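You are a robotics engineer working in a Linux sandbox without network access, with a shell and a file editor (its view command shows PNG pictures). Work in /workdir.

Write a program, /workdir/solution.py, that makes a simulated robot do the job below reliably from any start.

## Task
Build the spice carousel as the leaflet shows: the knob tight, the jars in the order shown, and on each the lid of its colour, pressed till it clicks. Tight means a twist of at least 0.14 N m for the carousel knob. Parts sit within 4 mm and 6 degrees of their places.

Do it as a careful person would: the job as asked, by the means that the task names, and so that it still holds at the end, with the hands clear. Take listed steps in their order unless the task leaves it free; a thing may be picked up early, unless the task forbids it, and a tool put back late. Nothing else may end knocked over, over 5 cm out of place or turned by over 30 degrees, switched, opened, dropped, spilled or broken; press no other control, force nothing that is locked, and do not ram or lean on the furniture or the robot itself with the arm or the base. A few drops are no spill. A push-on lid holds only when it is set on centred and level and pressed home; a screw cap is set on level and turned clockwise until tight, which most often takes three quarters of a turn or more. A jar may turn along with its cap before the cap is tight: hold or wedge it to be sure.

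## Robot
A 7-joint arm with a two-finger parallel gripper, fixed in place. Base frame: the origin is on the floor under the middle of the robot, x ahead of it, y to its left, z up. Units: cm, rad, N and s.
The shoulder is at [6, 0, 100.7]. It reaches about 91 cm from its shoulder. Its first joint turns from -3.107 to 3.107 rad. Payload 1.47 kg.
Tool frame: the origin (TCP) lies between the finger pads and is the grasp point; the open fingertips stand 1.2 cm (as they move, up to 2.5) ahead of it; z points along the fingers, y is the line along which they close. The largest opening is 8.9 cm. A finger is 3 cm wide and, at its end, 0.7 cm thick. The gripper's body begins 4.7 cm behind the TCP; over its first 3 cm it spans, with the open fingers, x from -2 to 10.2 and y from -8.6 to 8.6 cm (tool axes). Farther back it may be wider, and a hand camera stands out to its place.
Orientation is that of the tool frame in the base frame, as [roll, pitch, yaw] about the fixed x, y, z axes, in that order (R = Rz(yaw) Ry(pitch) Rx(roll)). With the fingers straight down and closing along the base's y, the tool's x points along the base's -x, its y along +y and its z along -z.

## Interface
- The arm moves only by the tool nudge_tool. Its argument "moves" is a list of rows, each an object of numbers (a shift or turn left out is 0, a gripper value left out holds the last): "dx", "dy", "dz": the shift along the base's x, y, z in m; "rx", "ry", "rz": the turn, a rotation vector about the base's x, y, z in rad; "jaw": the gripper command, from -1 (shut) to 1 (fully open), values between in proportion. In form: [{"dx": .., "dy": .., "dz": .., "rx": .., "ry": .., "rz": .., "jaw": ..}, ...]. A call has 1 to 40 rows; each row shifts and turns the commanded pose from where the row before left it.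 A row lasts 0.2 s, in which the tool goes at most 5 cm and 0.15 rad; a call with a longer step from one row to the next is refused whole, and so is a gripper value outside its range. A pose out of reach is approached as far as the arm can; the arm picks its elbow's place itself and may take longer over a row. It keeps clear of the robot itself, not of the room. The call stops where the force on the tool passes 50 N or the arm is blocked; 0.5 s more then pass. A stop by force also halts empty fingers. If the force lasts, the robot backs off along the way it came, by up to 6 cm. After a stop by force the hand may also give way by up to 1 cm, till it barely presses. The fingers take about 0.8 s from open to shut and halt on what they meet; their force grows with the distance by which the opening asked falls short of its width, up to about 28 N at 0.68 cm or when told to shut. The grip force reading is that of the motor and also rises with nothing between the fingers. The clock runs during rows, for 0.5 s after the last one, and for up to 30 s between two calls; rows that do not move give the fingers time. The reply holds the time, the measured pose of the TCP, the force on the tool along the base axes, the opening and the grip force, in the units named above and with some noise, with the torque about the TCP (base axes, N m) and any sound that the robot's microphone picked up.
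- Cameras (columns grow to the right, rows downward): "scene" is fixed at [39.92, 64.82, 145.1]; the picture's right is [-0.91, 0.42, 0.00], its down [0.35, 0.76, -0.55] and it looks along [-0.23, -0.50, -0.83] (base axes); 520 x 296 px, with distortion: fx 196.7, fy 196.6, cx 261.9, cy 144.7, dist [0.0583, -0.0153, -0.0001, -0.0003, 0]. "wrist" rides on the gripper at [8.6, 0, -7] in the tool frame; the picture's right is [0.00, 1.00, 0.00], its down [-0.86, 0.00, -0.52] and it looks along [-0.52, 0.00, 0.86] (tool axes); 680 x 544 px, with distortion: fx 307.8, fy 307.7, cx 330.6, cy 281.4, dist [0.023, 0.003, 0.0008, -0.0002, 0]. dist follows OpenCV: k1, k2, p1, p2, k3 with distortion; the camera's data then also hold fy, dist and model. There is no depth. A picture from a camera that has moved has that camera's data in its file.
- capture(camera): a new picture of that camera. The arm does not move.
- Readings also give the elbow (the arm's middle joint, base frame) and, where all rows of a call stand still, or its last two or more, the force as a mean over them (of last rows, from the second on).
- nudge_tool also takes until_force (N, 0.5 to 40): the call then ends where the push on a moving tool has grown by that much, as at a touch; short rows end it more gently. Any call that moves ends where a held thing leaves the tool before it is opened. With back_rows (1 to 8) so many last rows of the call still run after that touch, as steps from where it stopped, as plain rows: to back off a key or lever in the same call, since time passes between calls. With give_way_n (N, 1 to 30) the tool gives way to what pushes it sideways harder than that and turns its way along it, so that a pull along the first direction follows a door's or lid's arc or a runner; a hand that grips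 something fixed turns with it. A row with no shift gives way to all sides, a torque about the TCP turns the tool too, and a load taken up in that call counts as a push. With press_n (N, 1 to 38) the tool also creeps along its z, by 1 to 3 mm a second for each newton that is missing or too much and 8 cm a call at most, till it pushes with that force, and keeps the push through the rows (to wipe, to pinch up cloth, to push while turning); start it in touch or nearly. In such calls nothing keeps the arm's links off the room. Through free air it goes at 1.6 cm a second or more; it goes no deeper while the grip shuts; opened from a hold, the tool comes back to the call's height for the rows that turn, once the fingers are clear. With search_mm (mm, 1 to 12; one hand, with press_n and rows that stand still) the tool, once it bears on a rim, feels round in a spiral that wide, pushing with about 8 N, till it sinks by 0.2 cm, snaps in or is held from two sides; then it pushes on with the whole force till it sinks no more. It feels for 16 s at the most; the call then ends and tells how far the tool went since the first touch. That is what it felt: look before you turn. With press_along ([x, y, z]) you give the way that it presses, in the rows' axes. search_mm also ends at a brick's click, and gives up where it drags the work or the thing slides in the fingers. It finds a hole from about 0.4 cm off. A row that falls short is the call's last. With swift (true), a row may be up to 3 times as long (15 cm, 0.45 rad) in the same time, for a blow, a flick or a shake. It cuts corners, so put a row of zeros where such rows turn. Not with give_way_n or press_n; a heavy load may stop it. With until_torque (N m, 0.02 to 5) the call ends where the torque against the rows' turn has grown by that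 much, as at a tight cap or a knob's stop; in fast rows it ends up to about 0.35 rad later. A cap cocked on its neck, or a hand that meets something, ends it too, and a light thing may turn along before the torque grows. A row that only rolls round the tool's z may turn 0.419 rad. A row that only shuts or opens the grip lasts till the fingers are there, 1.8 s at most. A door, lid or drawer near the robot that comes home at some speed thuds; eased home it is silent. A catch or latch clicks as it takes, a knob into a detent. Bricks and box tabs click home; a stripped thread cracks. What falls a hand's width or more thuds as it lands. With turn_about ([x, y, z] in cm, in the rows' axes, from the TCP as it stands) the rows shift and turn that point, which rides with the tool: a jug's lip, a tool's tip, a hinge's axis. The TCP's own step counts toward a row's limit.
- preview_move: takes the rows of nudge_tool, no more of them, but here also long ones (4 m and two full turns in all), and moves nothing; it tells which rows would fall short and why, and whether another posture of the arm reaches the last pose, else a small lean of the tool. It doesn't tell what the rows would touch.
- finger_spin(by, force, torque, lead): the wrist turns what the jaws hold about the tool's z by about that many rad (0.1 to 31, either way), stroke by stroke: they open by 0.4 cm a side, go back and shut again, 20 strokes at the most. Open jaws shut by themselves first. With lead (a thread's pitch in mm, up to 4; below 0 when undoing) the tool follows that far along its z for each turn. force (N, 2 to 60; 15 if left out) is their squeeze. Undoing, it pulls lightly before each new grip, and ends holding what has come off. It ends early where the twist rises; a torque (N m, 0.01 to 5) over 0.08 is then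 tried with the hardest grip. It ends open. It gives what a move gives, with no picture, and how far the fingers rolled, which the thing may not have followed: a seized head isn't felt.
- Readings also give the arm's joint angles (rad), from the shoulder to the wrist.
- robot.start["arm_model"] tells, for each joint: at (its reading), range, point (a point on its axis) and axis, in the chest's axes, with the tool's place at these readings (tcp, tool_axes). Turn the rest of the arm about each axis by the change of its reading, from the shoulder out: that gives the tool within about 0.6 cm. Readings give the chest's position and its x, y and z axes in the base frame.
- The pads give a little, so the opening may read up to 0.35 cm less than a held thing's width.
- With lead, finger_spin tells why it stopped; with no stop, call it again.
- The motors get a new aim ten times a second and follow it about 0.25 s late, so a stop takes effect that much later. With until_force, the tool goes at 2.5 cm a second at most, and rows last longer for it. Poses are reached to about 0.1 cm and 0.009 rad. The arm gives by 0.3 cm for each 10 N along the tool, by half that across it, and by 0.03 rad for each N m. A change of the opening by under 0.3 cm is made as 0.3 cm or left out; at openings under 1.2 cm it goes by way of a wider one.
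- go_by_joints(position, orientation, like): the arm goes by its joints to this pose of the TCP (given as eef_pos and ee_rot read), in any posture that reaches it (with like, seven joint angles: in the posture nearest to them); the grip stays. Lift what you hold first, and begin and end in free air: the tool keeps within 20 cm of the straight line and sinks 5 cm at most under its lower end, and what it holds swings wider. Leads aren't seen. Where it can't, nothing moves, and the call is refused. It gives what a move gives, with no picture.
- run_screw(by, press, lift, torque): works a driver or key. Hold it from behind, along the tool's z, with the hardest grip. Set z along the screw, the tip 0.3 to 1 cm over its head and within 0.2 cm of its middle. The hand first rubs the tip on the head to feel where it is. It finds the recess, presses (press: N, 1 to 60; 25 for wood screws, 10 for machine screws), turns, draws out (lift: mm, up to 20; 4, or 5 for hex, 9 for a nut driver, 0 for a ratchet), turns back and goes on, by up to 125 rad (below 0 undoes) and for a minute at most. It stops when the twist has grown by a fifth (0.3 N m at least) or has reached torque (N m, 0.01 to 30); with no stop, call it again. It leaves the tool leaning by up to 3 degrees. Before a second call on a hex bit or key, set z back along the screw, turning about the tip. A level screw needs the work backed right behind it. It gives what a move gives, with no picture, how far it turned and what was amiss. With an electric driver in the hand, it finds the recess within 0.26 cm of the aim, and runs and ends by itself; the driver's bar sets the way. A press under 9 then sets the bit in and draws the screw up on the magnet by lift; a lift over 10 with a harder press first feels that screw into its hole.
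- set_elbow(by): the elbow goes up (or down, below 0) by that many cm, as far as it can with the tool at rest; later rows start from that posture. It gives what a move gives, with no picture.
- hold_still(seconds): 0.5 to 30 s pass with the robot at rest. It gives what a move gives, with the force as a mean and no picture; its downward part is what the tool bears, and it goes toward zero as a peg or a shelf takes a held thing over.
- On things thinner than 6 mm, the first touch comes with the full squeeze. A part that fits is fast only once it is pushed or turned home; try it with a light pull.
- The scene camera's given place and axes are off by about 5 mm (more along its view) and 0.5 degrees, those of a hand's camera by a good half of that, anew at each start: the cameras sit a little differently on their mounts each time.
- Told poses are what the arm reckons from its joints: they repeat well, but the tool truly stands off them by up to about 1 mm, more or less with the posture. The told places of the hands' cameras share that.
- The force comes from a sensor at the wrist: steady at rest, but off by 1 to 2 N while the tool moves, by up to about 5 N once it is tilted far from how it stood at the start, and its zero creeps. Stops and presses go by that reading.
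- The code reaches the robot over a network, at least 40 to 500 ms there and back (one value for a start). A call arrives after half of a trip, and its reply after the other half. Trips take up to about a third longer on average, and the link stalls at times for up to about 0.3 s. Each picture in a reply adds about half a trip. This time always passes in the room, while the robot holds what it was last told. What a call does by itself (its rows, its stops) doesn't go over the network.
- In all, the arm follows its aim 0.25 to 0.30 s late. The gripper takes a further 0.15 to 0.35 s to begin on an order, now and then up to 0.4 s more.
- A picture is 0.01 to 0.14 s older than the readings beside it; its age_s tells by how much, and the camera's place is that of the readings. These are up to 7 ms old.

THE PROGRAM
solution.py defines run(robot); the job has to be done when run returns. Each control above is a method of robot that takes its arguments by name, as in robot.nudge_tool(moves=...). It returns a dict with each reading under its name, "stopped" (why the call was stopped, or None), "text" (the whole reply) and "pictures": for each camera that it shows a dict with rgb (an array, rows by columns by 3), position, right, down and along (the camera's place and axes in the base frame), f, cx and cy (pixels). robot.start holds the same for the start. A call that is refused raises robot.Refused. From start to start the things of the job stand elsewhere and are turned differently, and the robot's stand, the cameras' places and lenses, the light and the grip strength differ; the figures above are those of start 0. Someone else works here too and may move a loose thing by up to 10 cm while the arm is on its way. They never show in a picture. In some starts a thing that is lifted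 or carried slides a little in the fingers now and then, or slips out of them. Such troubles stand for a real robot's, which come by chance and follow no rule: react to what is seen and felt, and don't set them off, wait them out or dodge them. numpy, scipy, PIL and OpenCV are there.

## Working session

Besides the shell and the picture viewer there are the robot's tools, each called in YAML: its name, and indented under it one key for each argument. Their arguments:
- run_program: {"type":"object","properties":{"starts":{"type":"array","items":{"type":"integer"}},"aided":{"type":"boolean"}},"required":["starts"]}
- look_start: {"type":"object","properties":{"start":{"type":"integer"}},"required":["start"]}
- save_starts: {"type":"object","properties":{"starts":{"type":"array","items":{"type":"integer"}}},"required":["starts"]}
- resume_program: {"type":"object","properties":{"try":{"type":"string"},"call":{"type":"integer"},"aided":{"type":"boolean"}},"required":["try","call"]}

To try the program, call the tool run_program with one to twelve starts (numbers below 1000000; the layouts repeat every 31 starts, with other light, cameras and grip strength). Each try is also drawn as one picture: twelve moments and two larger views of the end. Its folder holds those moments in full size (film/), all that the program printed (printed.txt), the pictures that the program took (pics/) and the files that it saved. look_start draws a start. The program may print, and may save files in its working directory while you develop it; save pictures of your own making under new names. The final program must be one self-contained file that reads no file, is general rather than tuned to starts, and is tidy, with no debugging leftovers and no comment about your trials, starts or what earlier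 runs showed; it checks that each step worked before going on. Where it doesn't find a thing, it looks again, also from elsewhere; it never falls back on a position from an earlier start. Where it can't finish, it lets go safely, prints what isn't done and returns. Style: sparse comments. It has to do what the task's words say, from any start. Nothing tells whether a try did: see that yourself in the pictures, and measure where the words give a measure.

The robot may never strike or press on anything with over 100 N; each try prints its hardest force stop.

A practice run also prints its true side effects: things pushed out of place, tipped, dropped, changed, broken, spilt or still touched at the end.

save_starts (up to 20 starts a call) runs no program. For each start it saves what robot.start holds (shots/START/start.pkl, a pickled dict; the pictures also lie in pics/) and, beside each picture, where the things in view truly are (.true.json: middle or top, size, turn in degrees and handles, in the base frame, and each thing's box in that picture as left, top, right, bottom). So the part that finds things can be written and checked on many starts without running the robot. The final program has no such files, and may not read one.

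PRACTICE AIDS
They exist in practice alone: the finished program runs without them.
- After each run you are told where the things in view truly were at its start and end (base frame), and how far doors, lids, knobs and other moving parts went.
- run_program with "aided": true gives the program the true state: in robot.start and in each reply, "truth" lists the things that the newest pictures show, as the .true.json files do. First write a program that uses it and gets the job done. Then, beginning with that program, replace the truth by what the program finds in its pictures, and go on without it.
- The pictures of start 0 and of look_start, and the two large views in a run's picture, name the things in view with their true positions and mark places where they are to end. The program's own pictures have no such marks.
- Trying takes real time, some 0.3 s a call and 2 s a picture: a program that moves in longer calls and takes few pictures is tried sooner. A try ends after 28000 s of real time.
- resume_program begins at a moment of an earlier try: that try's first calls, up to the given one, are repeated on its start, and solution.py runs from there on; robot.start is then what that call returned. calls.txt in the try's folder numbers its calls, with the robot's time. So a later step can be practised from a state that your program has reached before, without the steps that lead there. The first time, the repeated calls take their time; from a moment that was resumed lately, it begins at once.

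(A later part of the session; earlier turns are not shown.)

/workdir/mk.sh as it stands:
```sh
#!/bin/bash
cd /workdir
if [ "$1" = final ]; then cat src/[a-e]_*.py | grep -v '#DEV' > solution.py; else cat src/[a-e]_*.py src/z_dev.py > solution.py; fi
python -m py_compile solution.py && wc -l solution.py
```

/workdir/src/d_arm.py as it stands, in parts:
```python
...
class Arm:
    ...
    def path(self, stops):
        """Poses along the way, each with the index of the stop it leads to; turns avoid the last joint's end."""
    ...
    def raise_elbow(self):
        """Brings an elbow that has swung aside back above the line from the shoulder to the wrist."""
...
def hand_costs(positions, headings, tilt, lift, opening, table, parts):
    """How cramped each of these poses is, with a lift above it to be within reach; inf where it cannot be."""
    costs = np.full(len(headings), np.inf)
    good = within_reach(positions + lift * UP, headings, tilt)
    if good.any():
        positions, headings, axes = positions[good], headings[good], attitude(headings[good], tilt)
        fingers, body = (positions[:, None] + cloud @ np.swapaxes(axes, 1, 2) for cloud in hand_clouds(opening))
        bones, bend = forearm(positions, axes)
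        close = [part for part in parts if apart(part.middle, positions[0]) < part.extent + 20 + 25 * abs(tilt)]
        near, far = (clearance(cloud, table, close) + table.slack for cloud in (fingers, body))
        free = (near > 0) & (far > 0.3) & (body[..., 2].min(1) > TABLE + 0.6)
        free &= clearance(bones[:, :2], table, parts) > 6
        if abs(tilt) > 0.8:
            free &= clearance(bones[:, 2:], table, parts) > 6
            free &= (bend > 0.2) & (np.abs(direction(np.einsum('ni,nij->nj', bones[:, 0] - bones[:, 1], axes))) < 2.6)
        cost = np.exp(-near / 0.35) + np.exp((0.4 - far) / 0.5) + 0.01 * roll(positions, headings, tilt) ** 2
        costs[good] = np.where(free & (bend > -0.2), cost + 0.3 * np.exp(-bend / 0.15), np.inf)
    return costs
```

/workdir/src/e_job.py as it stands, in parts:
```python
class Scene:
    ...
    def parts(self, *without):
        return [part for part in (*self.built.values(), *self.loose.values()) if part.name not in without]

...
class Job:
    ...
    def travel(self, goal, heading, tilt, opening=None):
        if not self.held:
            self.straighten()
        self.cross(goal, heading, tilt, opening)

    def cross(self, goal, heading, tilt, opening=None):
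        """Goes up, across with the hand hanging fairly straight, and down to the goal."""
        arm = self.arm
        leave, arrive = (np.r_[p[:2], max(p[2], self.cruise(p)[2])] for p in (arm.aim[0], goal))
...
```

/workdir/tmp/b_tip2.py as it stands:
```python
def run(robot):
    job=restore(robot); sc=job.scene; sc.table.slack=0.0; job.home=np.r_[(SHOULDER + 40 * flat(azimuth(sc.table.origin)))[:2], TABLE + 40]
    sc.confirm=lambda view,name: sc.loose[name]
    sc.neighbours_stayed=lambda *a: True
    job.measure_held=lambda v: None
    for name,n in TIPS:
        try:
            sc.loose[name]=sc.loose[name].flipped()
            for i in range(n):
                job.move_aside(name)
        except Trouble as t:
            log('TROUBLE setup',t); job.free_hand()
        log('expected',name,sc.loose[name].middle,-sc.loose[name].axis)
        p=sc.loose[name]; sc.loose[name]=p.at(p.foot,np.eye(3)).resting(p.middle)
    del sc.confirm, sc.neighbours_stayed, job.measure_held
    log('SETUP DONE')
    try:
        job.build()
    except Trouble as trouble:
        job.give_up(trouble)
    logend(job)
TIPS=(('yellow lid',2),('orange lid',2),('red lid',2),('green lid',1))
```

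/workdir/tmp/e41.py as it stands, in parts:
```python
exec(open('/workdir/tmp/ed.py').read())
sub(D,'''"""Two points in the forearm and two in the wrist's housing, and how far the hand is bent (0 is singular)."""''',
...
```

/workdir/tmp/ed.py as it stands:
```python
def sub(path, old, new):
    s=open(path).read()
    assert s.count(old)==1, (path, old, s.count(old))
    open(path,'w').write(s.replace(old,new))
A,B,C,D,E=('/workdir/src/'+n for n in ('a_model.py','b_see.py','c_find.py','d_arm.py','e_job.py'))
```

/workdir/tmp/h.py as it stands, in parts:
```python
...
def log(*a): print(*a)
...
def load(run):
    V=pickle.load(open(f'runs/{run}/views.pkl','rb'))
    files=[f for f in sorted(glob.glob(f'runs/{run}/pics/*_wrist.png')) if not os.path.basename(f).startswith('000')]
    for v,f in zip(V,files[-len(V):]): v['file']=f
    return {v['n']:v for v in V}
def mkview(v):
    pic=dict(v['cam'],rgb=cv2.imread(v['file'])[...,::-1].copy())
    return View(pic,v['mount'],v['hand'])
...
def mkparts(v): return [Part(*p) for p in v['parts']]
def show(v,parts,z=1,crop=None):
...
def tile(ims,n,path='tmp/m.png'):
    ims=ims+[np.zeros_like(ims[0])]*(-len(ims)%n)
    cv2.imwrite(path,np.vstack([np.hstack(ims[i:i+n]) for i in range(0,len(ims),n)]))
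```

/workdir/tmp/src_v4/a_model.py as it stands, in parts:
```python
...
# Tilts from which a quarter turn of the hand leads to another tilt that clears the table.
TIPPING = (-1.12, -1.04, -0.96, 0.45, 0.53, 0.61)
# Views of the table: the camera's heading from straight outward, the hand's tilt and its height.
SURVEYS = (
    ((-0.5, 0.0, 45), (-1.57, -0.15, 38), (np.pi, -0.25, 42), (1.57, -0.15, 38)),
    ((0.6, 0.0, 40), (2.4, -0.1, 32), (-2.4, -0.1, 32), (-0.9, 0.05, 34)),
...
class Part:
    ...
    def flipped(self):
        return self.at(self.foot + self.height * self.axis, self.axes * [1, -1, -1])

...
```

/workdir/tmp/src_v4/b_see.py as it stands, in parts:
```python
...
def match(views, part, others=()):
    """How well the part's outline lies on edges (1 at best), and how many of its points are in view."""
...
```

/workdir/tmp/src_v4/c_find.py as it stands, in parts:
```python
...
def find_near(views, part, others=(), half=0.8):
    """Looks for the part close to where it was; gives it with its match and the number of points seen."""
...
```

```bash
cd /workdir; grep -n -B3 -A2 leant runs/030_start105/log.txt | cut -c1-330 | head -30; grep -v '^[0-9]*   \.' runs/030_start105/log.txt | grep -v "carousel\|held\|lowered\|seated\|pressed\|option" | cut -c1-200 | sed -n '/^250 aside/,$p' | head -70
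```

```text
512-353 confirm yellow lid [-0.06 -0.03] 0.93 49 colour 0.07
513-353   face yellow lid -1.00 1.21
514-354   . 1447.80 [51.94 31.03 76.79] e [-0.03  0.04  0.01] F [2.1 0.8 0. ] w 5.80 q [-1.73 -1.44  2.03  1.08  0.32  1.6   2.  ] 
515:355   . 1449.60 [51.96 31.   76.75] e [-0.01  0.01 -0.03] F [2.2 0.8 0.2] w 4.20 q [-1.73 -1.44  2.03  1.09  0.32  1.59  2.  ] {'the wrist leant on something, ': ''}
516-355 grip yellow lid 4.20 -0.96
517-356   . 1450.50 [51.93 30.92 78.26] e [-0.04 -0.07 -0.02] F [ 2.1  1.  -0.3] w 4.20 q [-1.71 -1.41  2.01  1.11  0.31  1.6   1.99] 
250 aside [30.94 63.83 74.  ] -1.12 2.21 0.30
250 move aside orange lid [0.97 0.25 0.  ] 0.45 2.10
252 confirm orange lid [-0.36  0.83] 0.79 57 colour 0.04
252   face orange lid 1.00 0.06
254 confirm orange lid [-0.    0.01] 0.82 57 colour 0.06
254   face orange lid 1.00 -0.01
256 grip orange lid 4.12 0.45
261 set down orange lid [-0.06  0.04  0.01] stopped in row 3: the force on the tool changed by as much as was asked; the commanded pose now lies on the row's line, as far along as the tool got
263 plan orange lid 0.15 tilt 0.15 -2.38 -2.13 0.01 0.10
265 confirm orange lid [0.2  0.02] 0.76 57 colour 0.02
267 confirm orange lid [0.01 0.  ] 0.76 56 colour 0.05
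269 grip orange lid 4.16 0.15
279 plan green lid 0.13 tilt 0.10 -2.71 -3.12 0.00 0.11
281 confirm green lid [-0.35 -0.7 ] 0.22 57 colour 0.05
283 confirm green lid [-0.23 -0.2 ] 0.19 56 colour 0.12
283 TROUBLE green lid the green lid is not where it was
292   face green lid 1.00 0.30
292   face green lid 1.00 0.28
292 stock 2 of 2 yellow lid[51.8 30.3] green lid[56.1 36.1][-0.37  0.93  0.  ]
300   face green lid 1.00 0.29
300   face green lid 1.00 0.28
300   face green lid 1.00 0.09
300   face green lid 1.00 0.34
300   face green lid 1.00 0.16
300 stock 2 of 2 yellow lid[52.2 29.9] green lid[56.1 36.1][-0.37  0.93  0.  ]
300 aside [60.68 29.92 74.  ] -1.12 1.46 0.84
300 move aside green lid [-0.37  0.93  0.  ] 0.45 -1.82
302 confirm green lid [-0.02  0.12] 0.66 56 colour 0.07
302   face green lid 1.00 0.15
304 confirm green lid [-0.03  0.01] 0.74 56 colour 0.07
304   face green lid 1.00 0.04
306 grip green lid 4.16 0.45
311 set down green lid [0.17 0.04 0.02] stopped in row 3: the force on the tool changed by as much as was asked; the commanded pose now lies on the row's line, as far along as the tool got
313 plan green lid 0.15 tilt 0.10 -2.99 -3.12 0.01 0.11
315 confirm green lid [ 0.26 -0.01] 0.66 57 colour 0.06
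317 confirm green lid [-0.02 -0.02] 0.69 56 colour 0.08
319 grip green lid 4.16 0.10
330 plan yellow lid 0.22 tilt 0.20 -2.93 3.00 0.00 0.16
332 confirm yellow lid [-0.08  0.06] 0.73 57 colour 0.07
332   face yellow lid 1.00 1.00
332 TROUBLE yellow lid the yellow lid lies the other way round
340 stock 1 of 1 yellow lid[51.8 30.2][ 0.  0. -1.]
348 stock 1 of 1 yellow lid[52.2 29.9][ 0.  0. -1.]
348 aside [52.19 29.91 74.  ] 0.61 -2.67 0.00
348 move aside yellow lid [ 0.  0. -1.] -0.96 1.13
351 confirm yellow lid [-0.06  0.2 ] 0.90 49 colour 0.05
351   face yellow lid -1.00 1.06
353 confirm yellow lid [-0.06 -0.03] 0.93 49 colour 0.07
353   face yellow lid -1.00 1.21
355 grip yellow lid 4.20 -0.96
360 set down yellow lid [-0.02 -0.1   0.04] stopped in row 3: the force on the tool changed by as much as was asked; the commanded pose now lies on the row's line, as far along as the tool got
362 aside [52.2  25.67 74.  ] -1.12 1.19 0.75
362 move aside yellow lid [-0.5  -0.87 -0.  ] 0.45 0.48
362 untwist [-2.2  -1.04  2.38  0.66  0.31  2.04 -0.61]
366 confirm yellow lid [ 0.14 -0.58] 0.88 57 colour 0.02
366   face yellow lid 1.00 -0.00
368 confirm yellow lid [0.07 0.01] 0.89 57 colour 0.03
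368   face yellow lid 1.00 -0.02
370 grip yellow lid 4.16 0.45
375 set down yellow lid [-0.05  0.03  0.06] stopped in row 3: the force on the tool changed by as much as was asked; the commanded pose now lies on the row's line, as far along as the tool got
377 plan yellow lid 0.23 tilt 0.20 -2.73 3.13 0.00 0.17
379 confirm yellow lid [ 0.01 -0.12] 0.74 57 colour 0.01
381 confirm yellow lid [-0.03  0.03] 0.78 57 colour 0.02
383 grip yellow lid 4.16 0.20
```

```bash
cd /workdir; sed -n '/^340 stock/,/^366 confirm/p' runs/030_start105/log.txt | cut -c1-200; sed -n 515p runs/030_start105/log.txt; grep -l leant runs/02[4-9]*/log.txt runs/03*/log.txt; grep -c untwist runs/028*/log.txt
```

```text
340 stock 1 of 1 yellow lid[51.8 30.2][ 0.  0. -1.]
341   . 1410.60 [ 32.71  34.54 114.02] e [-0.16  0.04  0.02] F [0.9 0.1 0.3] w 8.88 q [ 0.39 -0.13  0.47  1.67  0.06  1.58  2.42] 
343   . 1414.80 [ 38.5   42.1  106.11] e [-0.1   0.15  0.11] F [ 0.8 -0.1  0.7] w 8.88 q [ 0.44  0.14  0.54  1.65 -0.14  1.31  0.75] 
345   . 1418.50 [ 31.71  46.58 106.08] e [-0.13  0.16  0.08] F [ 0.9 -0.2  0. ] w 8.88 q [ 0.42  0.15  0.68  1.65 -0.04  1.3  -0.64] 
347   . 1422.20 [ 26.63  40.02 108.01] e [-0.17  0.04  0.01] F [1.4 0.3 0.1] w 8.88 q [ 0.29 -0.17  0.76  1.85  0.07  1.39 -2.2 ] 
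348 seated yellow lid [-0.1  -0.07] 0.33 394 colour 0.47
348 carousel [37.01 46.54] moved [-0.01  0.01] 0.00 score 0.54 2433
348 stock 1 of 1 yellow lid[52.2 29.9][ 0.  0. -1.]
348 aside [52.19 29.91 74.  ] 0.61 -2.67 0.00
348 move aside yellow lid [ 0.  0. -1.] -0.96 1.13
349   . 1437.40 [51.76 30.9  94.34] e [-0.32  0.08  0.14] F [ 1.5  0.8 -0.1] w 5.80 q [-1.62 -1.06  1.88  1.26  0.31  1.63  1.81] 
350   . 1438.70 [51.83 30.86 94.37] e [-0.25  0.04  0.17] F [1.9 0.9 0. ] w 5.80 q [-1.68 -1.22  1.87  1.07  0.2   1.78  1.83] 
351 confirm yellow lid [-0.06  0.2 ] 0.90 49 colour 0.05
351   face yellow lid -1.00 1.06
352   . 1445.40 [52.06 31.02 80.3 ] e [0.03 0.   0.02] F [2.3 0.8 0. ] w 5.80 q [-1.72 -1.38  2.01  1.1   0.28  1.63  1.97] 
353 confirm yellow lid [-0.06 -0.03] 0.93 49 colour 0.07
353   face yellow lid -1.00 1.21
354   . 1447.80 [51.94 31.03 76.79] e [-0.03  0.04  0.01] F [2.1 0.8 0. ] w 5.80 q [-1.73 -1.44  2.03  1.08  0.32  1.6   2.  ] 
355   . 1449.60 [51.96 31.   76.75] e [-0.01  0.01 -0.03] F [2.2 0.8 0.2] w 4.20 q [-1.73 -1.44  2.03  1.09  0.32  1.59  2.  ] {'the wrist leant on something, ': ''}
355 grip yellow lid 4.20 -0.96
356   . 1450.50 [51.93 30.92 78.26] e [-0.04 -0.07 -0.02] F [ 2.1  1.  -0.3] w 4.20 q [-1.71 -1.41  2.01  1.11  0.31  1.6   1.99] 
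357   . 1458.10 [53.18 31.46 96.14] e [ 0.04 -0.1   0.05] F [ 1.3  0.2 -0.2] w 4.20 q [-2.21 -1.01  2.43  0.65  0.27  2.04 -0.6 ] 
358 held yellow lid [ 0.08 -0.07 -0.    0.08 -0.  ] 0.61 0.61
359   . 1460.00 [52.98 31.34 86.  ] e [-0.04 -0.16  0.  ] F [ 1.1  0.3 -0.1] w 4.20 q [-2.21 -1.11  2.5   0.77  0.25  1.91 -0.57] 
360   . 1464.70 [53.   31.4  77.04] e [-0.02 -0.1   0.54] F [1.2 0.5 0.9] w 4.20 q [-2.18 -1.22  2.49  0.86  0.31  1.74 -0.56] {'stopped': 'stopped in row 3: the force on the tool changed by as much a
360 set down yellow lid [-0.02 -0.1   0.04] stopped in row 3: the force on the tool changed by as much as was asked; the commanded pose now lies on the row's line, as far along as the tool got
361   . 1466.20 [53.   31.39 77.04] e [ 0.   -0.01  0.  ] F [1.2 0.5 0.4] w 5.88 q [-2.18 -1.22  2.49  0.86  0.31  1.74 -0.56] 
362   . 1468.10 [53.06 31.33 95.06] e [ 0.06 -0.07 -0.04] F [ 1.5  0.1 -0.4] w 5.88 q [-2.2  -1.04  2.38  0.66  0.31  2.04 -0.61] 
362 aside [52.2  25.67 74.  ] -1.12 1.19 0.75
362 move aside yellow lid [-0.5  -0.87 -0.  ] 0.45 0.48
362 untwist [-2.2  -1.04  2.38  0.66  0.31  2.04 -0.61]
363   . 1470.90 [ 28.07  33.38 114.01] e [0.01 0.01 0.01] F [1.  0.2 0. ] w 5.88 q [-1.41  0.3   2.54  1.79 -0.17  1.6   0.16] 
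364   . 1474.60 [ 28.06  33.42 114.05] e [-0.    0.05  0.05] F [0.7 0.1 0.1] w 5.88 q [ 1.   -0.24 -0.02  1.79  0.    1.58  0.  ] 
365   . 1480.50 [51.5  28.44 95.06] e [ 0.17  0.02 -0.04] F [ 0.9 -0.6  0.1] w 5.88 q [ 0.66  0.02 -0.15  2.21  0.44  0.57  2.26] 
366 confirm yellow lid [ 0.14 -0.58] 0.88 57 colour 0.02
355   . 1449.60 [51.96 31.   76.75] e [-0.01  0.01 -0.03] F [2.2 0.8 0.2] w 4.20 q [-1.73 -1.44  2.03  1.09  0.32  1.59  2.  ] {'the wrist leant on something, ': ''}
runs/029_start105/log.txt
runs/030_start105/log.txt
runs/028_start100/log.txt:0
runs/028_start102/log.txt:0
runs/028_start103/log.txt:2
runs/028_start105/log.txt:0
runs/028_start106/log.txt:0
runs/028_start92/log.txt:0
runs/028_start93/log.txt:0
runs/028_start94/log.txt:1
runs/028_start95/log.txt:0
runs/028_start97/log.txt:0
runs/028_start98/log.txt:0
runs/028_start99/log.txt:0
```

```bash
cd /workdir; cat > tmp/e42.py <<'E'
exec(open('/workdir/tmp/ed.py').read())
sub(A,'''TIPPING = (-1.12, -1.04, -0.96, 0.45, 0.53, 0.61)
''','''TIPPING = (-1.12, -1.04, -0.96, 0.45, 0.53, 0.61)
# Beyond this tilt the forearm comes down near the parts.
STEEP = 0.8
''')
sub(D,"if abs(tilt) > 0.8:","if abs(tilt) > STEEP:")
sub(E,'''        self.cross(goal, heading, tilt, opening)

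    def cross''','''        self.cross(goal, heading, tilt, opening)
        if abs(tilt) > STEEP:
            self.arm.raise_elbow()

    def cross''')
E
python tmp/e42.py; ./mk.sh; grep -v '^[0-9]*   \.' runs/028_start105/log.txt | grep -n "seated\|plan" | head -10; sed -n 44,56p runs/028_start105/calls.txt; grep -n "def wrong_way_round" -A32 src/c_find.py
```

```text
1793 solution.py
3:11 plan turntable 0.54 tilt -0.65 -2.49 -2.16 0.01 0.51
10:25 seated turntable [ 0.01 -0.  ] 0.72 160 colour 0.03
11:25 plan ring 0.42 tilt -0.70 2.40 2.16 0.02 0.40
19:40 seated ring [-0.  0.] 0.75 326 colour 0.02
20:40 plan sleeve 0.63 tilt -0.20 2.93 2.94 0.10 0.47
36:55 seated sleeve [0.03 0.06] 0.46 98 colour 0.30
37:55 plan knob 0.15 tilt 0.00 -1.17 -2.16 0.10 0.02
57:77 seated knob [-0.    0.08] 0.55 62 colour 0.04
58:77 plan red jar 0.09 tilt 0.10 1.45 1.87 0.04 0.03
66:91 seated red jar [ 0.02 -0.03] 0.61 89 colour 0.12
44 106.7 s capture
45 111.7 s nudge_tool
46 111.8 s capture
47 114.5 s nudge_tool
48 116.0 s nudge_tool
49 116.9 s nudge_tool
50 119.7 s nudge_tool
51 119.8 s capture
52 121.5 s nudge_tool
53 125.5 s nudge_tool
54 127.0 s nudge_tool
55 128.2 s nudge_tool
56 128.3 s capture
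245:def wrong_way_round(views, part, others):
246-    """Whether a lid faces the other way: its open end shows a light rim about a dark hollow."""
247-    circles = np.multiply.outer([1.4, 1.92], flat(HEADINGS)) @ part.axes.T
248-    others, evidence = [other for other in others if other.name != part.name], 0
249-    for view in views:
250-        side = np.sign((view.eye - part.middle) @ part.axis)
251-        face = part.middle + side * part.axis * part.height / 2
252-        shown = view.shows(face + circles[0], others) & view.shows(face + circles[1], others)
253-        if side * (view.eye - face) @ part.axis > 0.25 * norm(view.eye - face) and shown.sum() > 16:
254-            hollow, rim = np.log(sample(view.smooth, view.project(face + circles[:, shown])).mean(-1) + 0.01).mean(1)
255-            evidence += side * (rim - hollow - 0.5)
256-            if part.kind == 'lid' and (rim - hollow > 0.25 or not part.upright): log('  face', part.name, side, rim - hollow)  #DEV
257-    return part.kind == 'lid' and evidence > 0
258-
259-
260-def find_fallen(views, table, part, known, hints, refuted):
261-    """Finds a small part that may have fallen over, most likely near the first hint; None if it is not seen."""
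262-    options = []
263-    shade = 'steel' if part.kind == 'sleeve' else part.shade
264-    for spot in hints + strange_spots(views, table, shade, known, 6 if shade in ('black', 'steel') else 3):
265-        fits = []
266-        for guess, score, count in postures(views, part, spot, known):
267-            free = all(apart(guess.middle, other.middle) > other.radius + 0.8 for other in known)
268-            if free and count > 20 and score > 0.2:
269-                score -= 0.1 * sum(guess.like(old) for old in refuted)
270-                off = off_colour(colour_of(views, guess, table, known), guess)
271-                fits.append(((score - 0.15) * count * (1 + 0.2 * guess.upright), score - 0.6 * off, guess))
272-                log('  option', guess.name, guess.middle, guess.axis, score, count, off)  #DEV
273-        if fits:
274-            _, merit, guess = max(fits, key=lambda option: option[0])
275-            options.append((merit - 0.003 * (apart(guess.middle, hints[0]) if hints else 0), guess))
276-    merit, best = max(options, key=lambda option: option[0], default=(0, None))
277-    if merit < 0.07:
```

```bash
cd /workdir; sed "s/^TIPS=.*/TIPS=(('knob',2),)/" tmp/b_tip2.py > tmp/b_tip3.py; ./mk.sh; python tmp/mkresume.py 028_start105 55 tmp/b_tip3.py; grep -n "^5[2-6] " runs/028_start105/log.txt | cut -c1-120
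```

```text
1793 solution.py
70:52   . 125.50 [36.9  46.42 87.51] e [ 0.07 -0.01  0.25] F [-0.5  0.1  0.4] w 2.40 q [ 1.89  0.48 -0.98  1.99  0.54  0
71:52 lowered sleeve [ 0.04 -0.   -0.15] [-0.5  0.1  0.4]
72:53   . 127.00 [36.92 46.42 87.51] e [0.02 0.   0.  ] F [-0.2  0.   0. ] w 3.08 q [ 1.87  0.47 -0.96  1.99  0.52  0.75
73:54   . 128.20 [36.76 46.44 93.42] e [-0.14  0.02 -0.04] F [-0.2  0.4  0. ] w 3.08 q [ 1.95  0.37 -1.05  1.93  0.37  0
74:55 carousel [37.06 46.45] moved [ 0.01 -0.01] -0.00 score 0.71 406
75:55 seated sleeve [0.03 0.06] 0.46 98 colour 0.30
76:55 plan knob 0.15 tilt 0.00 -1.17 -2.16 0.10 0.02
77:55 elbow 7.85 [  5.4   13.69 127.1 ]
78:56   . 129.90 [36.88 46.41 93.41] e [-0.02 -0.01 -0.05] F [ 0.1  0.1 -0.2] w 3.08 q [ 1.83  0.31 -0.91  1.93  0.28  0
79:56 elbow after [  6.91  12.72 127.6 ] t: 129.9
```

resume_program:
  try: "028_start105"
  call: 55

```text
start 105: the program ran to its end; ended at 637 s after 175 calls; force stops 0; side effects: none; picture: runs/031_start105/film.png
truly, at the start (base frame, cm): carousel base middle [37.0, 46.6, 81.3], turned -135.0 degrees; bamboo turntable middle [23.3, 66.9, 76.0], turned -144.0 degrees; bamboo jar ring middle [58.1, 36.9, 75.5], turned -44.0 degrees; steel sleeve middle [29.4, 36.5, 76.3], turned 43.0 degrees; red spice jar middle [12.1, 44.5, 77.5], turned 87.0 degrees; yellow spice jar middle [16.6, 39.0, 77.5], turned -32.0 degrees; green spice jar middle [5.7, 59.6, 77.5], turned -34.0 degrees; orange spice jar middle [8.9, 51.3, 77.5], turned -34.0 degrees; blue spice jar middle [24.9, 32.0, 77.5], turned -101.0 degrees; black spice jar middle [18.3, 49.5, 77.5], turned -46.0 degrees; carousel knob middle [24.6, 44.2, 75.6], turned 132.0 degrees; red jar lid middle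 [42.3, 23.8, 74.8], turned 4.0 degrees; yellow jar lid middle [47.3, 16.9, 74.8], turned -4.0 degrees; green jar lid middle [40.8, 33.9, 74.8], turned -110.0 degrees; orange jar lid middle [30.5, 27.0, 74.8], turned -140.0 degrees; blue jar lid middle [44.4, 10.3, 74.8], turned 51.0 degrees
truly, at the end (base frame, cm): carousel base middle [37.0, 46.6, 81.3], turned -136.0 degrees; bamboo turntable middle [37.1, 46.7, 77.8], turned -143.0 degrees; bamboo jar ring middle [37.0, 46.6, 81.3], turned -35.0 degrees; steel sleeve middle [37.0, 46.6, 85.1], turned 43.0 degrees; red spice jar middle [12.1, 44.5, 77.5], turned 87.0 degrees; yellow spice jar middle [16.6, 39.0, 77.5], turned -32.0 degrees; green spice jar middle [5.7, 59.6, 77.5], turned -34.0 degrees; orange spice jar middle [8.9, 51.3, 77.5], turned -34.0 degrees; blue spice jar middle [24.9, 32.0, 77.5], turned -101.0 degrees; black spice jar middle [18.3, 49.5, 77.5], turned -46.0 degrees; carousel knob middle [37.7, 53.4, 78.2], turned -90.0 degrees; red jar lid middle [42.3, 23.8, 74.8], turned 4.0 degrees; yellow jar lid middle [47.3, 16.9, 74.8], turned -4.0 degrees; green jar lid middle [40.8, 33.9, 74.8], turned -110.0 degrees; orange jar lid middle [30.5, 27.0, 74.8], turned -140.0 degrees; blue jar lid middle [44.4, 10.3, 74.8], turned 51.0 degrees
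Stopped because there is no way to move the knob. Not done: knob, red jar, black jar, blue jar, orange jar, green jar, yellow jar, red lid, black lid, blue lid, orange lid, green lid, yellow lid.
done; 3; real; 340; cpu; 174; 59 TROUBLE knob the knob does not get tight; 78 TROUBLE knob there is no way to move the knob; 94 TROUBLE knob there is no way to move the knob; 110 TROUBLE knob there is no way to move the knob; 127 TROUBLE knob there is no way to move the knob; 143 TROUBLE knob there is no way to move the knob; 159 TROUBLE knob there is no way to move the knob; 175 TROUBLE knob there is no way to move the knob
```

```bash
cd /workdir; sed -n '/SETUP DONE/,/^78 TROUBLE/p' runs/031_start105/log.txt | grep -v option | cut -c1-260
```

```text
28 SETUP DONE
28 plan knob 0.02 tilt 0.00 -2.92 2.95 0.00 0.01
29   . 200.40 [56.57 31.94 93.2 ] e [ 0.14 -0.1  -0.03] F [ 0.   0.1 -0.2] w 5.20 q [ 1.03  0.54 -0.62  1.51  0.33  1.19 -0.41] 
30 confirm knob [0.31 0.45] 0.34 51 colour 0.03
31   . 206.30 [56.73 32.51 81.65] e [-0.01  0.02  0.03] F [0.2 0.3 0.2] w 5.20 q [ 0.99  0.68 -0.53  1.62  0.39  0.95 -0.45] 
32 confirm knob [0.17 0.51] 0.28 62 colour 0.03
33   . 208.90 [56.91 32.99 77.81] e [-0.   -0.   -0.01] F [ 0.1 -0.1  0.2] w 5.20 q [ 0.99  0.76 -0.51  1.62  0.45  0.88 -0.48] 
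34   . 210.90 [56.94 32.99 77.85] e [ 0.03 -0.    0.03] F [ 0.1 -0.1  0. ] w 4.00 q [ 0.98  0.76 -0.51  1.61  0.45  0.89 -0.48] 
34 grip knob 4.00 0.00
35   . 211.90 [56.93 33.05 79.36] e [0.02 0.06 0.04] F [ 0.2  0.  -0.2] w 4.00 q [ 0.99  0.73 -0.52  1.61  0.43  0.91 -0.47] 
36   . 215.00 [37.09 46.48 94.37] e [0.04 0.01 0.02] F [-0.1 -0.3 -0.1] w 4.00 q [ 1.43  0.36 -0.53  1.7   0.2   1.13  0.07] 
37 held knob [0. 0. 0. 0. 0.] 0.06 0.15
37 carousel [37.07 46.47] moved [0.03 0.01] 0.00 score 0.73 416
38   . 216.90 [37.06 46.52 94.21] e [-0.02  0.04  0.06] F [ 0.1  0.1 -0.1] w 4.00 q [ 1.43  0.36 -0.52  1.7   0.2   1.13  0.06] 
39   . 218.70 [37.03 46.54 92.44] e [-0.05  0.06  0.74] F [0.2 0.  0.9] w 4.00 q [ 1.42  0.37 -0.51  1.74  0.21  1.09  0.06] {'stopped': 'stopped in row 2: the force on the tool changed by as much as was aske', 'stopped in row 2': 'the force on the tool change
39 lowered knob [-0.06  0.07  0.34] [0.2 0.  0.9]
40   . 262.60 [37.04 46.64 92.61] e [0.01 0.1  0.17] F [0.1 0.2 0. ] w 5.96 q [ 1.38  0.36 -0.46  1.74  0.18  1.07  2.66] {'fingers rolled': '12.008', 'strokes': '5'}
40 spin 12.01 None [-0.03  0.17  5.11]
41   . 263.50 [37.1  46.42 91.72] e [ 0.03 -0.05 -0.11] F [ 0.1  0.  -0.1] w 5.96 q [ 1.38  0.37 -0.46  1.75  0.18  1.06  2.66] 
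42   . 266.60 [37.08 46.42 91.75] e [ 0.01 -0.05 -0.08] F [0.  0.2 0. ] w 0.00 q [ 1.38  0.37 -0.46  1.75  0.18  1.06  2.66] {'stopped': 'the jaws are shut, and hold nothing', 'fingers rolled': '0.0', 'strokes': '0'}
42 spin 0.00 the jaws are shut, and hold nothing [ 0.01 -0.05  4.25]
43   . 267.50 [37.1  46.42 91.87] e [ 0.03 -0.05  0.04] F [0.  0.2 0. ] w 0.00 q [ 1.38  0.37 -0.46  1.75  0.18  1.07  2.66] 
44   . 269.70 [37.1  46.42 91.86] e [ 0.03 -0.05  0.03] F [-0.1  0.3  0. ] w 0.00 q [ 1.38  0.37 -0.46  1.75  0.18  1.07  2.66] {'stopped': 'the jaws are shut, and hold nothing', 'fingers rolled': '0.0', 'strokes': '0'}
44 spin 0.00 the jaws are shut, and hold nothing [ 0.03 -0.05  4.36]
45   . 270.60 [37.09 46.53 91.86] e [0.02 0.06 0.03] F [ 0.2  0.1 -0.1] w 0.00 q [ 1.38  0.37 -0.46  1.74  0.19  1.07  2.65] 
46   . 272.80 [37.08 46.54 91.86] e [0.01 0.07 0.03] F [ 0.1  0.  -0.2] w 0.00 q [ 1.38  0.37 -0.46  1.74  0.19  1.07  2.65] {'stopped': 'the jaws are shut, and hold nothing', 'fingers rolled': '0.0', 'strokes': '0'}
46 spin 0.00 the jaws are shut, and hold nothing [0.01 0.07 4.36]
47   . 273.70 [37.   46.48 91.74] e [-0.07  0.01 -0.09] F [0.  0.2 0.1] w 0.00 q [ 1.38  0.38 -0.46  1.74  0.18  1.08  2.66] 
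48   . 275.90 [37.01 46.47 91.75] e [-0.06  0.   -0.08] F [0.  0.1 0. ] w 0.00 q [ 1.38  0.38 -0.46  1.74  0.18  1.08  2.66] {'stopped': 'the jaws are shut, and hold nothing', 'fingers rolled': '0.0', 'strokes': '0'}
48 spin 0.00 the jaws are shut, and hold nothing [-0.06  0.    4.25]
49   . 276.80 [37.11 46.42 91.86] e [ 0.04 -0.05  0.03] F [0.1 0.2 0. ] w 0.00 q [ 1.38  0.37 -0.46  1.75  0.18  1.07  2.66] 
50   . 279.00 [37.1  46.45 91.87] e [ 0.03 -0.02  0.04] F [0.2 0.1 0. ] w 0.00 q [ 1.38  0.37 -0.46  1.75  0.18  1.07  2.66] {'stopped': 'the jaws are shut, and hold nothing', 'fingers rolled': '0.0', 'strokes': '0'}
50 spin 0.00 the jaws are shut, and hold nothing [ 0.03 -0.02  4.37]
51   . 279.90 [37.11 46.44 91.87] e [ 0.04 -0.03  0.04] F [0.1 0.  0.1] w 0.00 q [ 1.37  0.37 -0.46  1.74  0.19  1.07  2.65] 
52   . 282.00 [37.11 46.44 91.87] e [ 0.04 -0.03  0.04] F [0.2 0.  0.1] w 0.00 q [ 1.37  0.37 -0.46  1.74  0.19  1.07  2.65] {'stopped': 'the jaws are shut, and hold nothing', 'fingers rolled': '0.0', 'strokes': '0'}
52 spin 0.00 the jaws are shut, and hold nothing [ 0.04 -0.03  4.37]
53   . 282.90 [37.   46.53 91.76] e [-0.07  0.06 -0.07] F [ 0.4 -0.1  0. ] w 0.00 q [ 1.38  0.38 -0.46  1.74  0.18  1.08  2.66] 
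54   . 285.10 [37.02 46.52 91.77] e [-0.05  0.05 -0.06] F [0.3 0.  0. ] w 0.00 q [ 1.38  0.38 -0.46  1.74  0.18  1.07  2.66] {'stopped': 'the jaws are shut, and hold nothing', 'fingers rolled': '0.0', 'strokes': '0'}
54 spin 0.00 the jaws are shut, and hold nothing [-0.05  0.05  4.27]
55   . 286.10 [37.12 46.47 91.88] e [0.05 0.   0.05] F [0. 0. 0.] w 0.00 q [ 1.38  0.37 -0.46  1.75  0.18  1.06  2.66] 
56   . 288.30 [37.11 46.47 91.86] e [0.04 0.   0.03] F [0.2 0.  0. ] w 0.00 q [ 1.38  0.37 -0.46  1.75  0.18  1.06  2.66] {'stopped': 'the jaws are shut, and hold nothing', 'fingers rolled': '0.0', 'strokes': '0'}
56 spin 0.00 the jaws are shut, and hold nothing [0.04 0.   4.36]
57   . 289.20 [37.08 46.47 91.86] e [0.01 0.   0.03] F [0.4 0.2 0.1] w 0.00 q [ 1.37  0.37 -0.46  1.75  0.19  1.07  2.65] 
58   . 291.40 [37.08 46.47 91.86] e [0.01 0.   0.03] F [0.4 0.2 0.1] w 0.00 q [ 1.38  0.37 -0.46  1.75  0.19  1.07  2.65] {'stopped': 'the jaws are shut, and hold nothing', 'fingers rolled': '0.0', 'strokes': '0'}
58 spin 0.00 the jaws are shut, and hold nothing [0.01 0.   4.36]
59   . 292.30 [37.02 46.48 91.8 ] e [-0.05  0.01 -0.03] F [0.  0.1 0. ] w 0.00 q [ 1.38  0.37 -0.46  1.74  0.18  1.07  2.66] 
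59 TROUBLE knob the knob does not get tight
60   . 293.40 [37.02 46.47 95.42] e [-0.05  0.   -0.  ] F [ 0.4  0.1 -0.1] w 0.00 q [ 1.38  0.34 -0.46  1.68  0.16  1.16  2.67] 
61   . 302.10 [ 28.63  38.89 115.76] e [ 1.16  1.2  -3.24] F [ 0.1  0.2 -0.1] w 8.88 q [ 1.15 -0.05 -0.1   1.55  0.    1.64 -1.88] 
62   . 304.20 [ 27.32  37.75 118.83] e [-0.15  0.06 -0.17] F [ 0.2  0.  -0.1] w 8.88 q [ 1.15 -0.07 -0.09  1.48 -0.01  1.73 -2.57] 
64   . 307.30 [ 27.69  43.82 111.85] e [-0.08  0.02 -0.15] F [ 0.2 -0.1 -0.1] w 8.88 q [ 1.11  0.04 -0.07  1.57  0.15  1.52 -1.53] 
66   . 311.10 [ 35.95  45.5  115.84] e [-0.14 -0.   -0.16] F [ 0.1 -0.3 -0.3] w 8.88 q [ 1.07  0.05 -0.08  1.51  0.01  1.33 -0.  ] 
68   . 314.90 [ 37.68  37.27 111.85] e [-0.1   0.09 -0.15] F [0.4 0.4 0.1] w 8.88 q [ 1.03  0.04 -0.09  1.57 -0.14  1.52  1.52] 
69 seated knob [-0.2  -0.32] 0.10 223 colour 0.07
69 carousel [37.02 46.48] moved [-0.05  0.01] 0.01 score 0.71 1880
69 stock 13 of 13 orange jar[ 8.8 51.2] red jar[12.1 44.4] black jar[18.3 49.5] green jar[ 5.6 59.6] yellow jar[16.5 38.9] blue jar[24.9 31.8] orange lid[30.5 26.8] red lid[42.3 23.6] yellow lid[47.4 16.7] blue lid[44.4 10.1] black lid[46.9 57.6] green lid[40.
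70   . 328.80 [ 32.62  34.56 113.76] e [-0.25  0.06 -0.24] F [0.5 0.1 0.1] w 8.88 q [ 0.99 -0.11 -0.07  1.68 -0.01  1.58  2.48] 
71   . 329.70 [ 32.93  34.55 114.01] e [0.06 0.05 0.01] F [0.4 0.1 0.2] w 8.88 q [ 0.99 -0.11 -0.07  1.66 -0.01  1.59  2.47] 
73   . 333.90 [ 38.63  42.03 106.07] e [0.03 0.08 0.07] F [ 0.2 -0.2  0.4] w 8.88 q [ 0.94  0.12 -0.01  1.65 -0.06  1.3   0.7 ] 
75   . 337.50 [ 31.93  46.49 105.98] e [ 0.09  0.07 -0.02] F [0.1 0.  0.2] w 8.88 q [ 0.91  0.12  0.13  1.65  0.05  1.3  -0.7 ] 
77   . 341.10 [ 26.86  39.9  108.  ] e [ 0.06 -0.08  0.  ] F [0.  0.1 0.2] w 8.88 q [ 0.9  -0.12  0.2   1.85 -0.02  1.39 -2.13] 
78 seated knob [-0.26 -0.11] 0.10 462 colour 0.04
78 carousel [37.03 46.48] moved [0.   0.01] 0.00 score 0.70 3756
78 stock 13 of 13 orange jar[ 8.8 51.2] black jar[18.3 49.5] yellow jar[16.5 39. ] red jar[12.1 44.5] green jar[ 5.6 59.5] blue jar[24.9 31.8] orange lid[30.5 26.8] red lid[42.3 23.6] yellow lid[47.4 16.7] blue lid[44.4 10.1] green lid[40.8 33.8] black lid[46.
78 TROUBLE knob there is no way to move the knob
```

View /workdir/runs/031_start105/film.png

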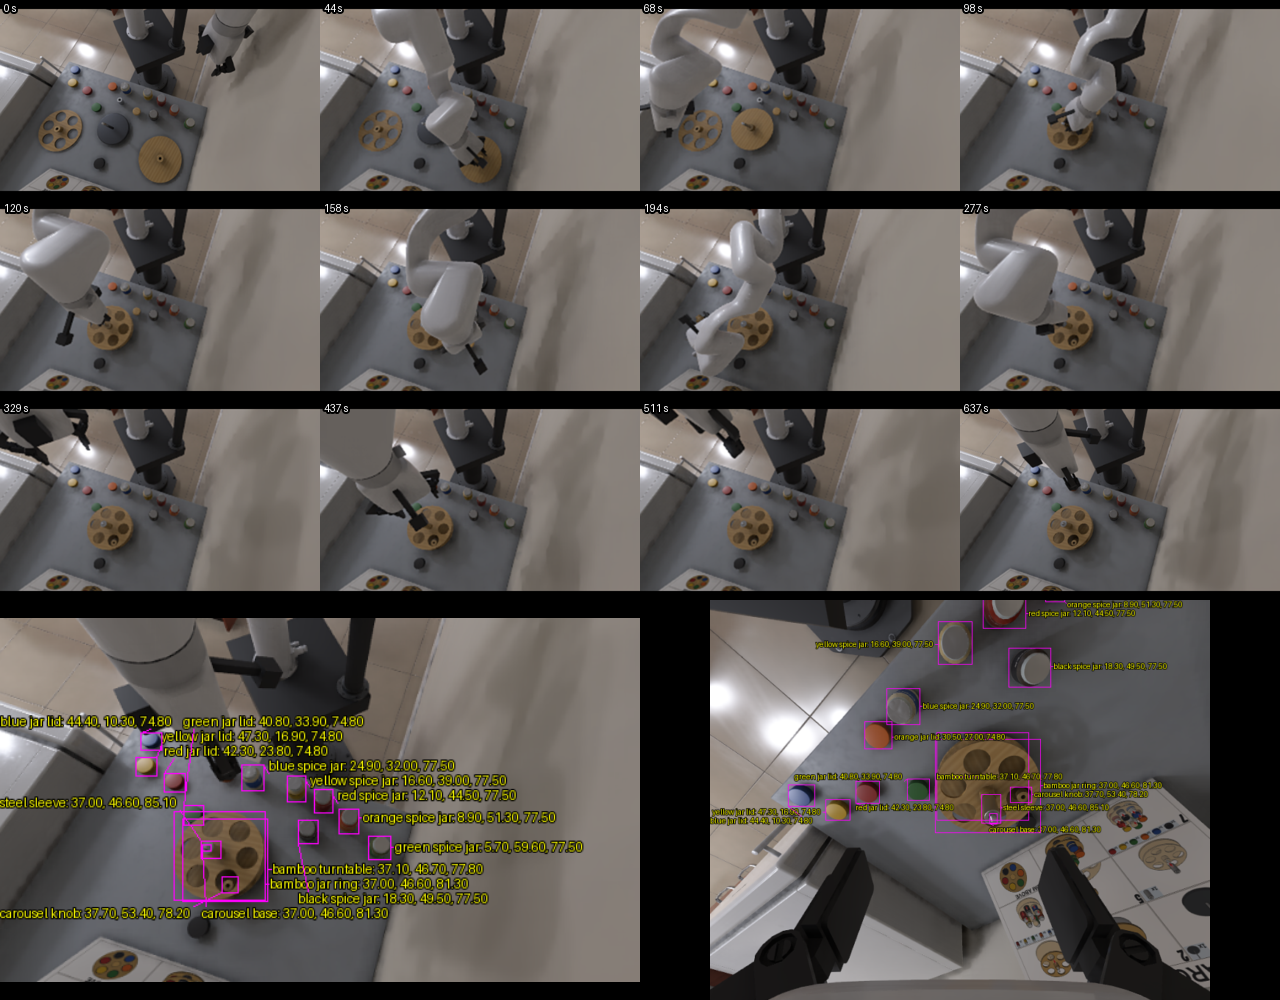

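```bash
cd /workdir; sed -n 150,243p src/c_find.py; grep -h "grip knob" runs/02[3-8]*/log.txt | awk '{print $4}' | sort | uniq -c; grep -h "held knob" runs/02[3-8]*/log.txt | awk '{print $(NF-1)}' | sort | tr '\n' ' '
```

```text
                continue
            paper = np.median(sample(view.smooth, view.project(middle + 4.0 * around)), 0)
            colours = sample(view.smooth, view.project(middle + 2.25 * around)) / paper
            costs = np.stack([colour_cost(colours, name) for name in COLOURS], 1)
            costs = sum(np.roll(costs, shift, 0) for shift in (-1, 0, 1)) / 3
            for phase in range(10):
                dots, names = linear_sum_assignment(costs[phase::10])
                order = [COLOURS[name] for name in names]
                readings.append((costs[phase::10][dots, names].mean(), order))
    cost, order = min(readings, default=(1, None))
    return order if cost < 0.2 else None


def find_near(views, part, others=(), half=0.8):
    """Looks for the part close to where it was; gives it with its match and the number of points seen."""
    shifts = grid(*[steps(half, max(0.06, half / 14))] * 2, [0])
    swing = np.pi / 6 if part.kind == 'ring' else 0.2 * part.lying
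    for _ in range(2 if swing else 1):
        part = part.at(part.foot + shifts[best_pose(views, part, part.foot + shifts, part.axes, others)])
        if swing:
            turned = [part.moved(0, 0, spin) for spin in steps(swing, 0.015)]
            feet, axes = np.array([p.foot for p in turned]), np.array([p.axes for p in turned])
            part = turned[best_pose(views, part, feet, axes, others)]
    part = part.moved(*fit(views, lambda x: [part.moved(*x)], (0.5, 0.5, 0.1 if swing else 1e-4), others))
    return (part, *match(views, part, others))


def find_standing(views, table, wanted, known):
    """Finds those of the wanted parts that stand on the table clear of the known ones."""
    plane = plane_grid(table.origin - 5 * table.axes[:, 0], 58, 0.16)
    room, found = table.room(plane), []
    for kinds in (LARGE, ('jar',), ('lid', 'knob', 'sleeve')):
        group, spots, others = [part for part in wanted if part.kind in kinds], [], known + found
        for kind in sorted({part.kind for part in group}):
            scores = circle_map(views, plane, TOPS[kind])
            radius = Part(kind, UP).radius
            scores[room < radius - 3] = -1
            for other in others:
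                scores[apart(plane, other.foot) < other.radius + radius - 0.8] = -1
            for foot in peaks(scores, plane, sum(part.kind == kind for part in group) + (2 if radius > 5 else 7), 2):
                part, score, count = find_near(views, Part(kind, foot), others, 0.3)
                if count > 20 and score > 0.17:
                    spots.append((part, score, colour_of(views, part, table, others)))
        if not spots:
            continue
        merit = np.array([[(score - 0.6 * off_colour(rgb, sought) + 0.1).clip(0) * (part.kind == sought.kind)
                           for sought in group] for part, score, rgb in spots])
        left, rows = merit.copy(), []
        while left.max() > 0.15:
            row, column = np.unravel_index(left.argmax(), left.shape)
            rows.append(row)
            part = spots[row][0]
            left[[apart(part.foot, spot.foot) < part.radius + spot.radius - 0.8 for spot, _, _ in spots]] = 0
            left[:, column] = 0
        for row, column in zip(*linear_sum_assignment(-merit[rows])):
            part = spots[rows[row]][0]
            if merit[rows[row], column] > 0:
                found.append(group[column].at(part.foot, part.axes))
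    return found


def strange_spots(views, table, shade, known, count):
    """Places on the table that have this shade and that the known parts do not account for."""
    plane = plane_grid(table.origin, 58, 0.5)
    total = weight = 0
    for view in views:
        rays = (view.eye - plane) / (view.eye[2] - TABLE)
        ground = plane - 1.5 * rays
        valid = (table.room(plane) > 0) & (table.room(ground) > -1) & (apart(plane, SHOULDER) < 92)
        for height in (5, 10, 15, 20, 25):
            valid &= table.clearance(ground + height * rays) > 1
        valid[valid] = view.shows(ground[valid], known)
        valid = cv2.erode(valid.astype(np.float32), np.ones((3, 3)))
        rgb = sample(view.smooth, view.project(ground)) / table_grey(view, table)
        light = rgb.mean(-1) * cv2.blur(valid, (25, 25)) / (cv2.blur(rgb.mean(-1) * valid, (25, 25)) + 1e-4)
        like = {'black': 0.75 - light, 'steel': light - 1.15}.get(shade, 0.5 - colour_cost(rgb, shade)).clip(0, 0.6)
        total, weight = total + cv2.blur(valid * like, (5, 5)), weight + cv2.blur(valid, (5, 5))
    if DEBUG is not None: DEBUG.append(total / (weight + 0.5))  #DEV
    return peaks(total / (weight + 0.5), plane, count, 3.5)


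def postures(views, part, spot, others):
    """The best fits of the part near this spot, standing and lying on its side."""
    turns = [turn(UP, angle) @ turn((0, 1, 0), np.pi / 2) for angle in HEADINGS]
    shifts, lying = grid(*[steps(2, 0.2)] * 2, [0]), []
    for axes in turns:
        guess = part.at(spot, axes).resting(spot)
        guess = guess.at(guess.foot + shifts[best_pose(views, guess, guess.foot + shifts, guess.axes, others)])
        lying.append((match(views, guess, others)[0], guess))
    guesses = [(guess, 0.4) for _, guess in sorted(lying, key=lambda option: -option[0])[:3]]
    standing = (part.at(spot, np.eye(3)) if part.lying else part).resting(spot)
    guesses += [(standing, 2)] + [(standing.flipped(), 2)] * (part.kind == 'knob')
    return [find_near(views, guess, others, half) for guess, half in guesses]

      1 3.46
      2 3.52
     17 3.55
     13 3.56
      8 3.57
      1 3.58
      7 3.60
      1 3.61
0.37 0.39 0.41 0.46 0.48 0.49 0.49 0.50 0.52 0.52 0.53 0.54 0.55 0.55 0.55 0.57 0.59 0.59 0.59 0.60 0.60 0.60 0.60 0.61 0.61 0.61 0.61 0.61 0.62 0.62 0.63 0.63 0.64 0.64 0.64 0.64 0.65 0.65 0.66 0.66 0.66 0.67 0.67 0.67 0.67 0.68 0.68 0.69 0.73 0.76 0.79 
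```

```bash
cd /workdir; cat > tmp/t33.py <<'E'
exec(open('tmp/h.py').read())
import re
ims=[]
for run in ['031_start105']+[os.path.basename(r) for r in sorted(glob.glob('runs/028_*')+glob.glob('runs/024_*'))]:
    V=load(run); out=[]
    for line in open(f'runs/{run}/log.txt'):
        m=re.match(r'(\d+) confirm knob',line)
        if m:
            v=V[int(m[1])]; view=mkview(v); parts=mkparts(v); k=[p for p in parts if p.name=='knob'][0]
            a=find_near([view],k,parts); b=find_near([view],k.flipped(),parts)
            out.append(f'{a[1]:.2f}/{a[2]} {b[1]:.2f}/{b[2]}')
            if len(ims)<8: ims+=[show(view,[a[0]],3,(k.middle,150)),show(view,[b[0]],3,(k.middle,150))]
    print(run,out,flush=True)
tile(ims,4)
E
python tmp/t33.py
```

```text
031_start105 ['0.34/51 0.18/121', '0.28/62 0.24/111']
024_start11 ['0.72/51 0.31/121', '0.60/62 0.19/111']
024_start34 ['0.75/51 0.30/121', '0.61/64 0.19/111']
024_start39 ['0.73/51 0.24/121', '0.54/63 0.17/111']
024_start46 ['0.73/51 0.23/121', '0.58/51 0.17/113', '0.74/51 0.26/121', '0.57/62 0.16/111']
024_start49 ['0.83/51 0.24/121', '0.68/64 0.21/111']
024_start50 ['0.77/51 0.27/121', '0.63/64 0.21/111']
024_start51 ['0.79/51 0.28/121', '0.62/62 0.24/111']
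024_start52 ['0.74/51 0.29/121', '0.63/63 0.21/111']
024_start54 ['0.77/51 0.30/121', '0.61/64 0.20/111']
024_start55 ['0.78/51 0.30/121', '0.64/62 0.21/111']
024_start56 ['0.73/51 0.29/121', '0.59/64 0.20/111']
024_start57 ['0.67/51 0.23/121', '0.53/63 0.16/110']
028_start100 ['0.73/51 0.28/121', '0.68/62 0.22/111']
028_start102 ['0.70/51 0.25/121', '0.54/61 0.16/111']
028_start103 ['0.73/51 0.30/121', '0.61/63 0.21/111']
028_start105 ['0.76/51 0.31/121', '0.61/63 0.21/111']
028_start106 ['0.75/51 0.28/121', '0.59/62 0.23/111']
028_start92 ['0.73/51 0.25/121', '0.59/63 0.22/111']
028_start93 ['0.74/51 0.32/121', '0.66/64 0.19/111']
028_start94 ['0.75/51 0.26/121', '0.59/63 0.18/111']
028_start95 ['0.76/51 0.29/121', '0.69/61 0.20/111']
028_start97 ['0.73/51 0.29/121', '0.59/62 0.19/111']
028_start98 ['0.76/51 0.28/121', '0.65/62 0.22/111']
028_start99 ['0.74/51 0.29/121', '0.59/64 0.20/111']
```

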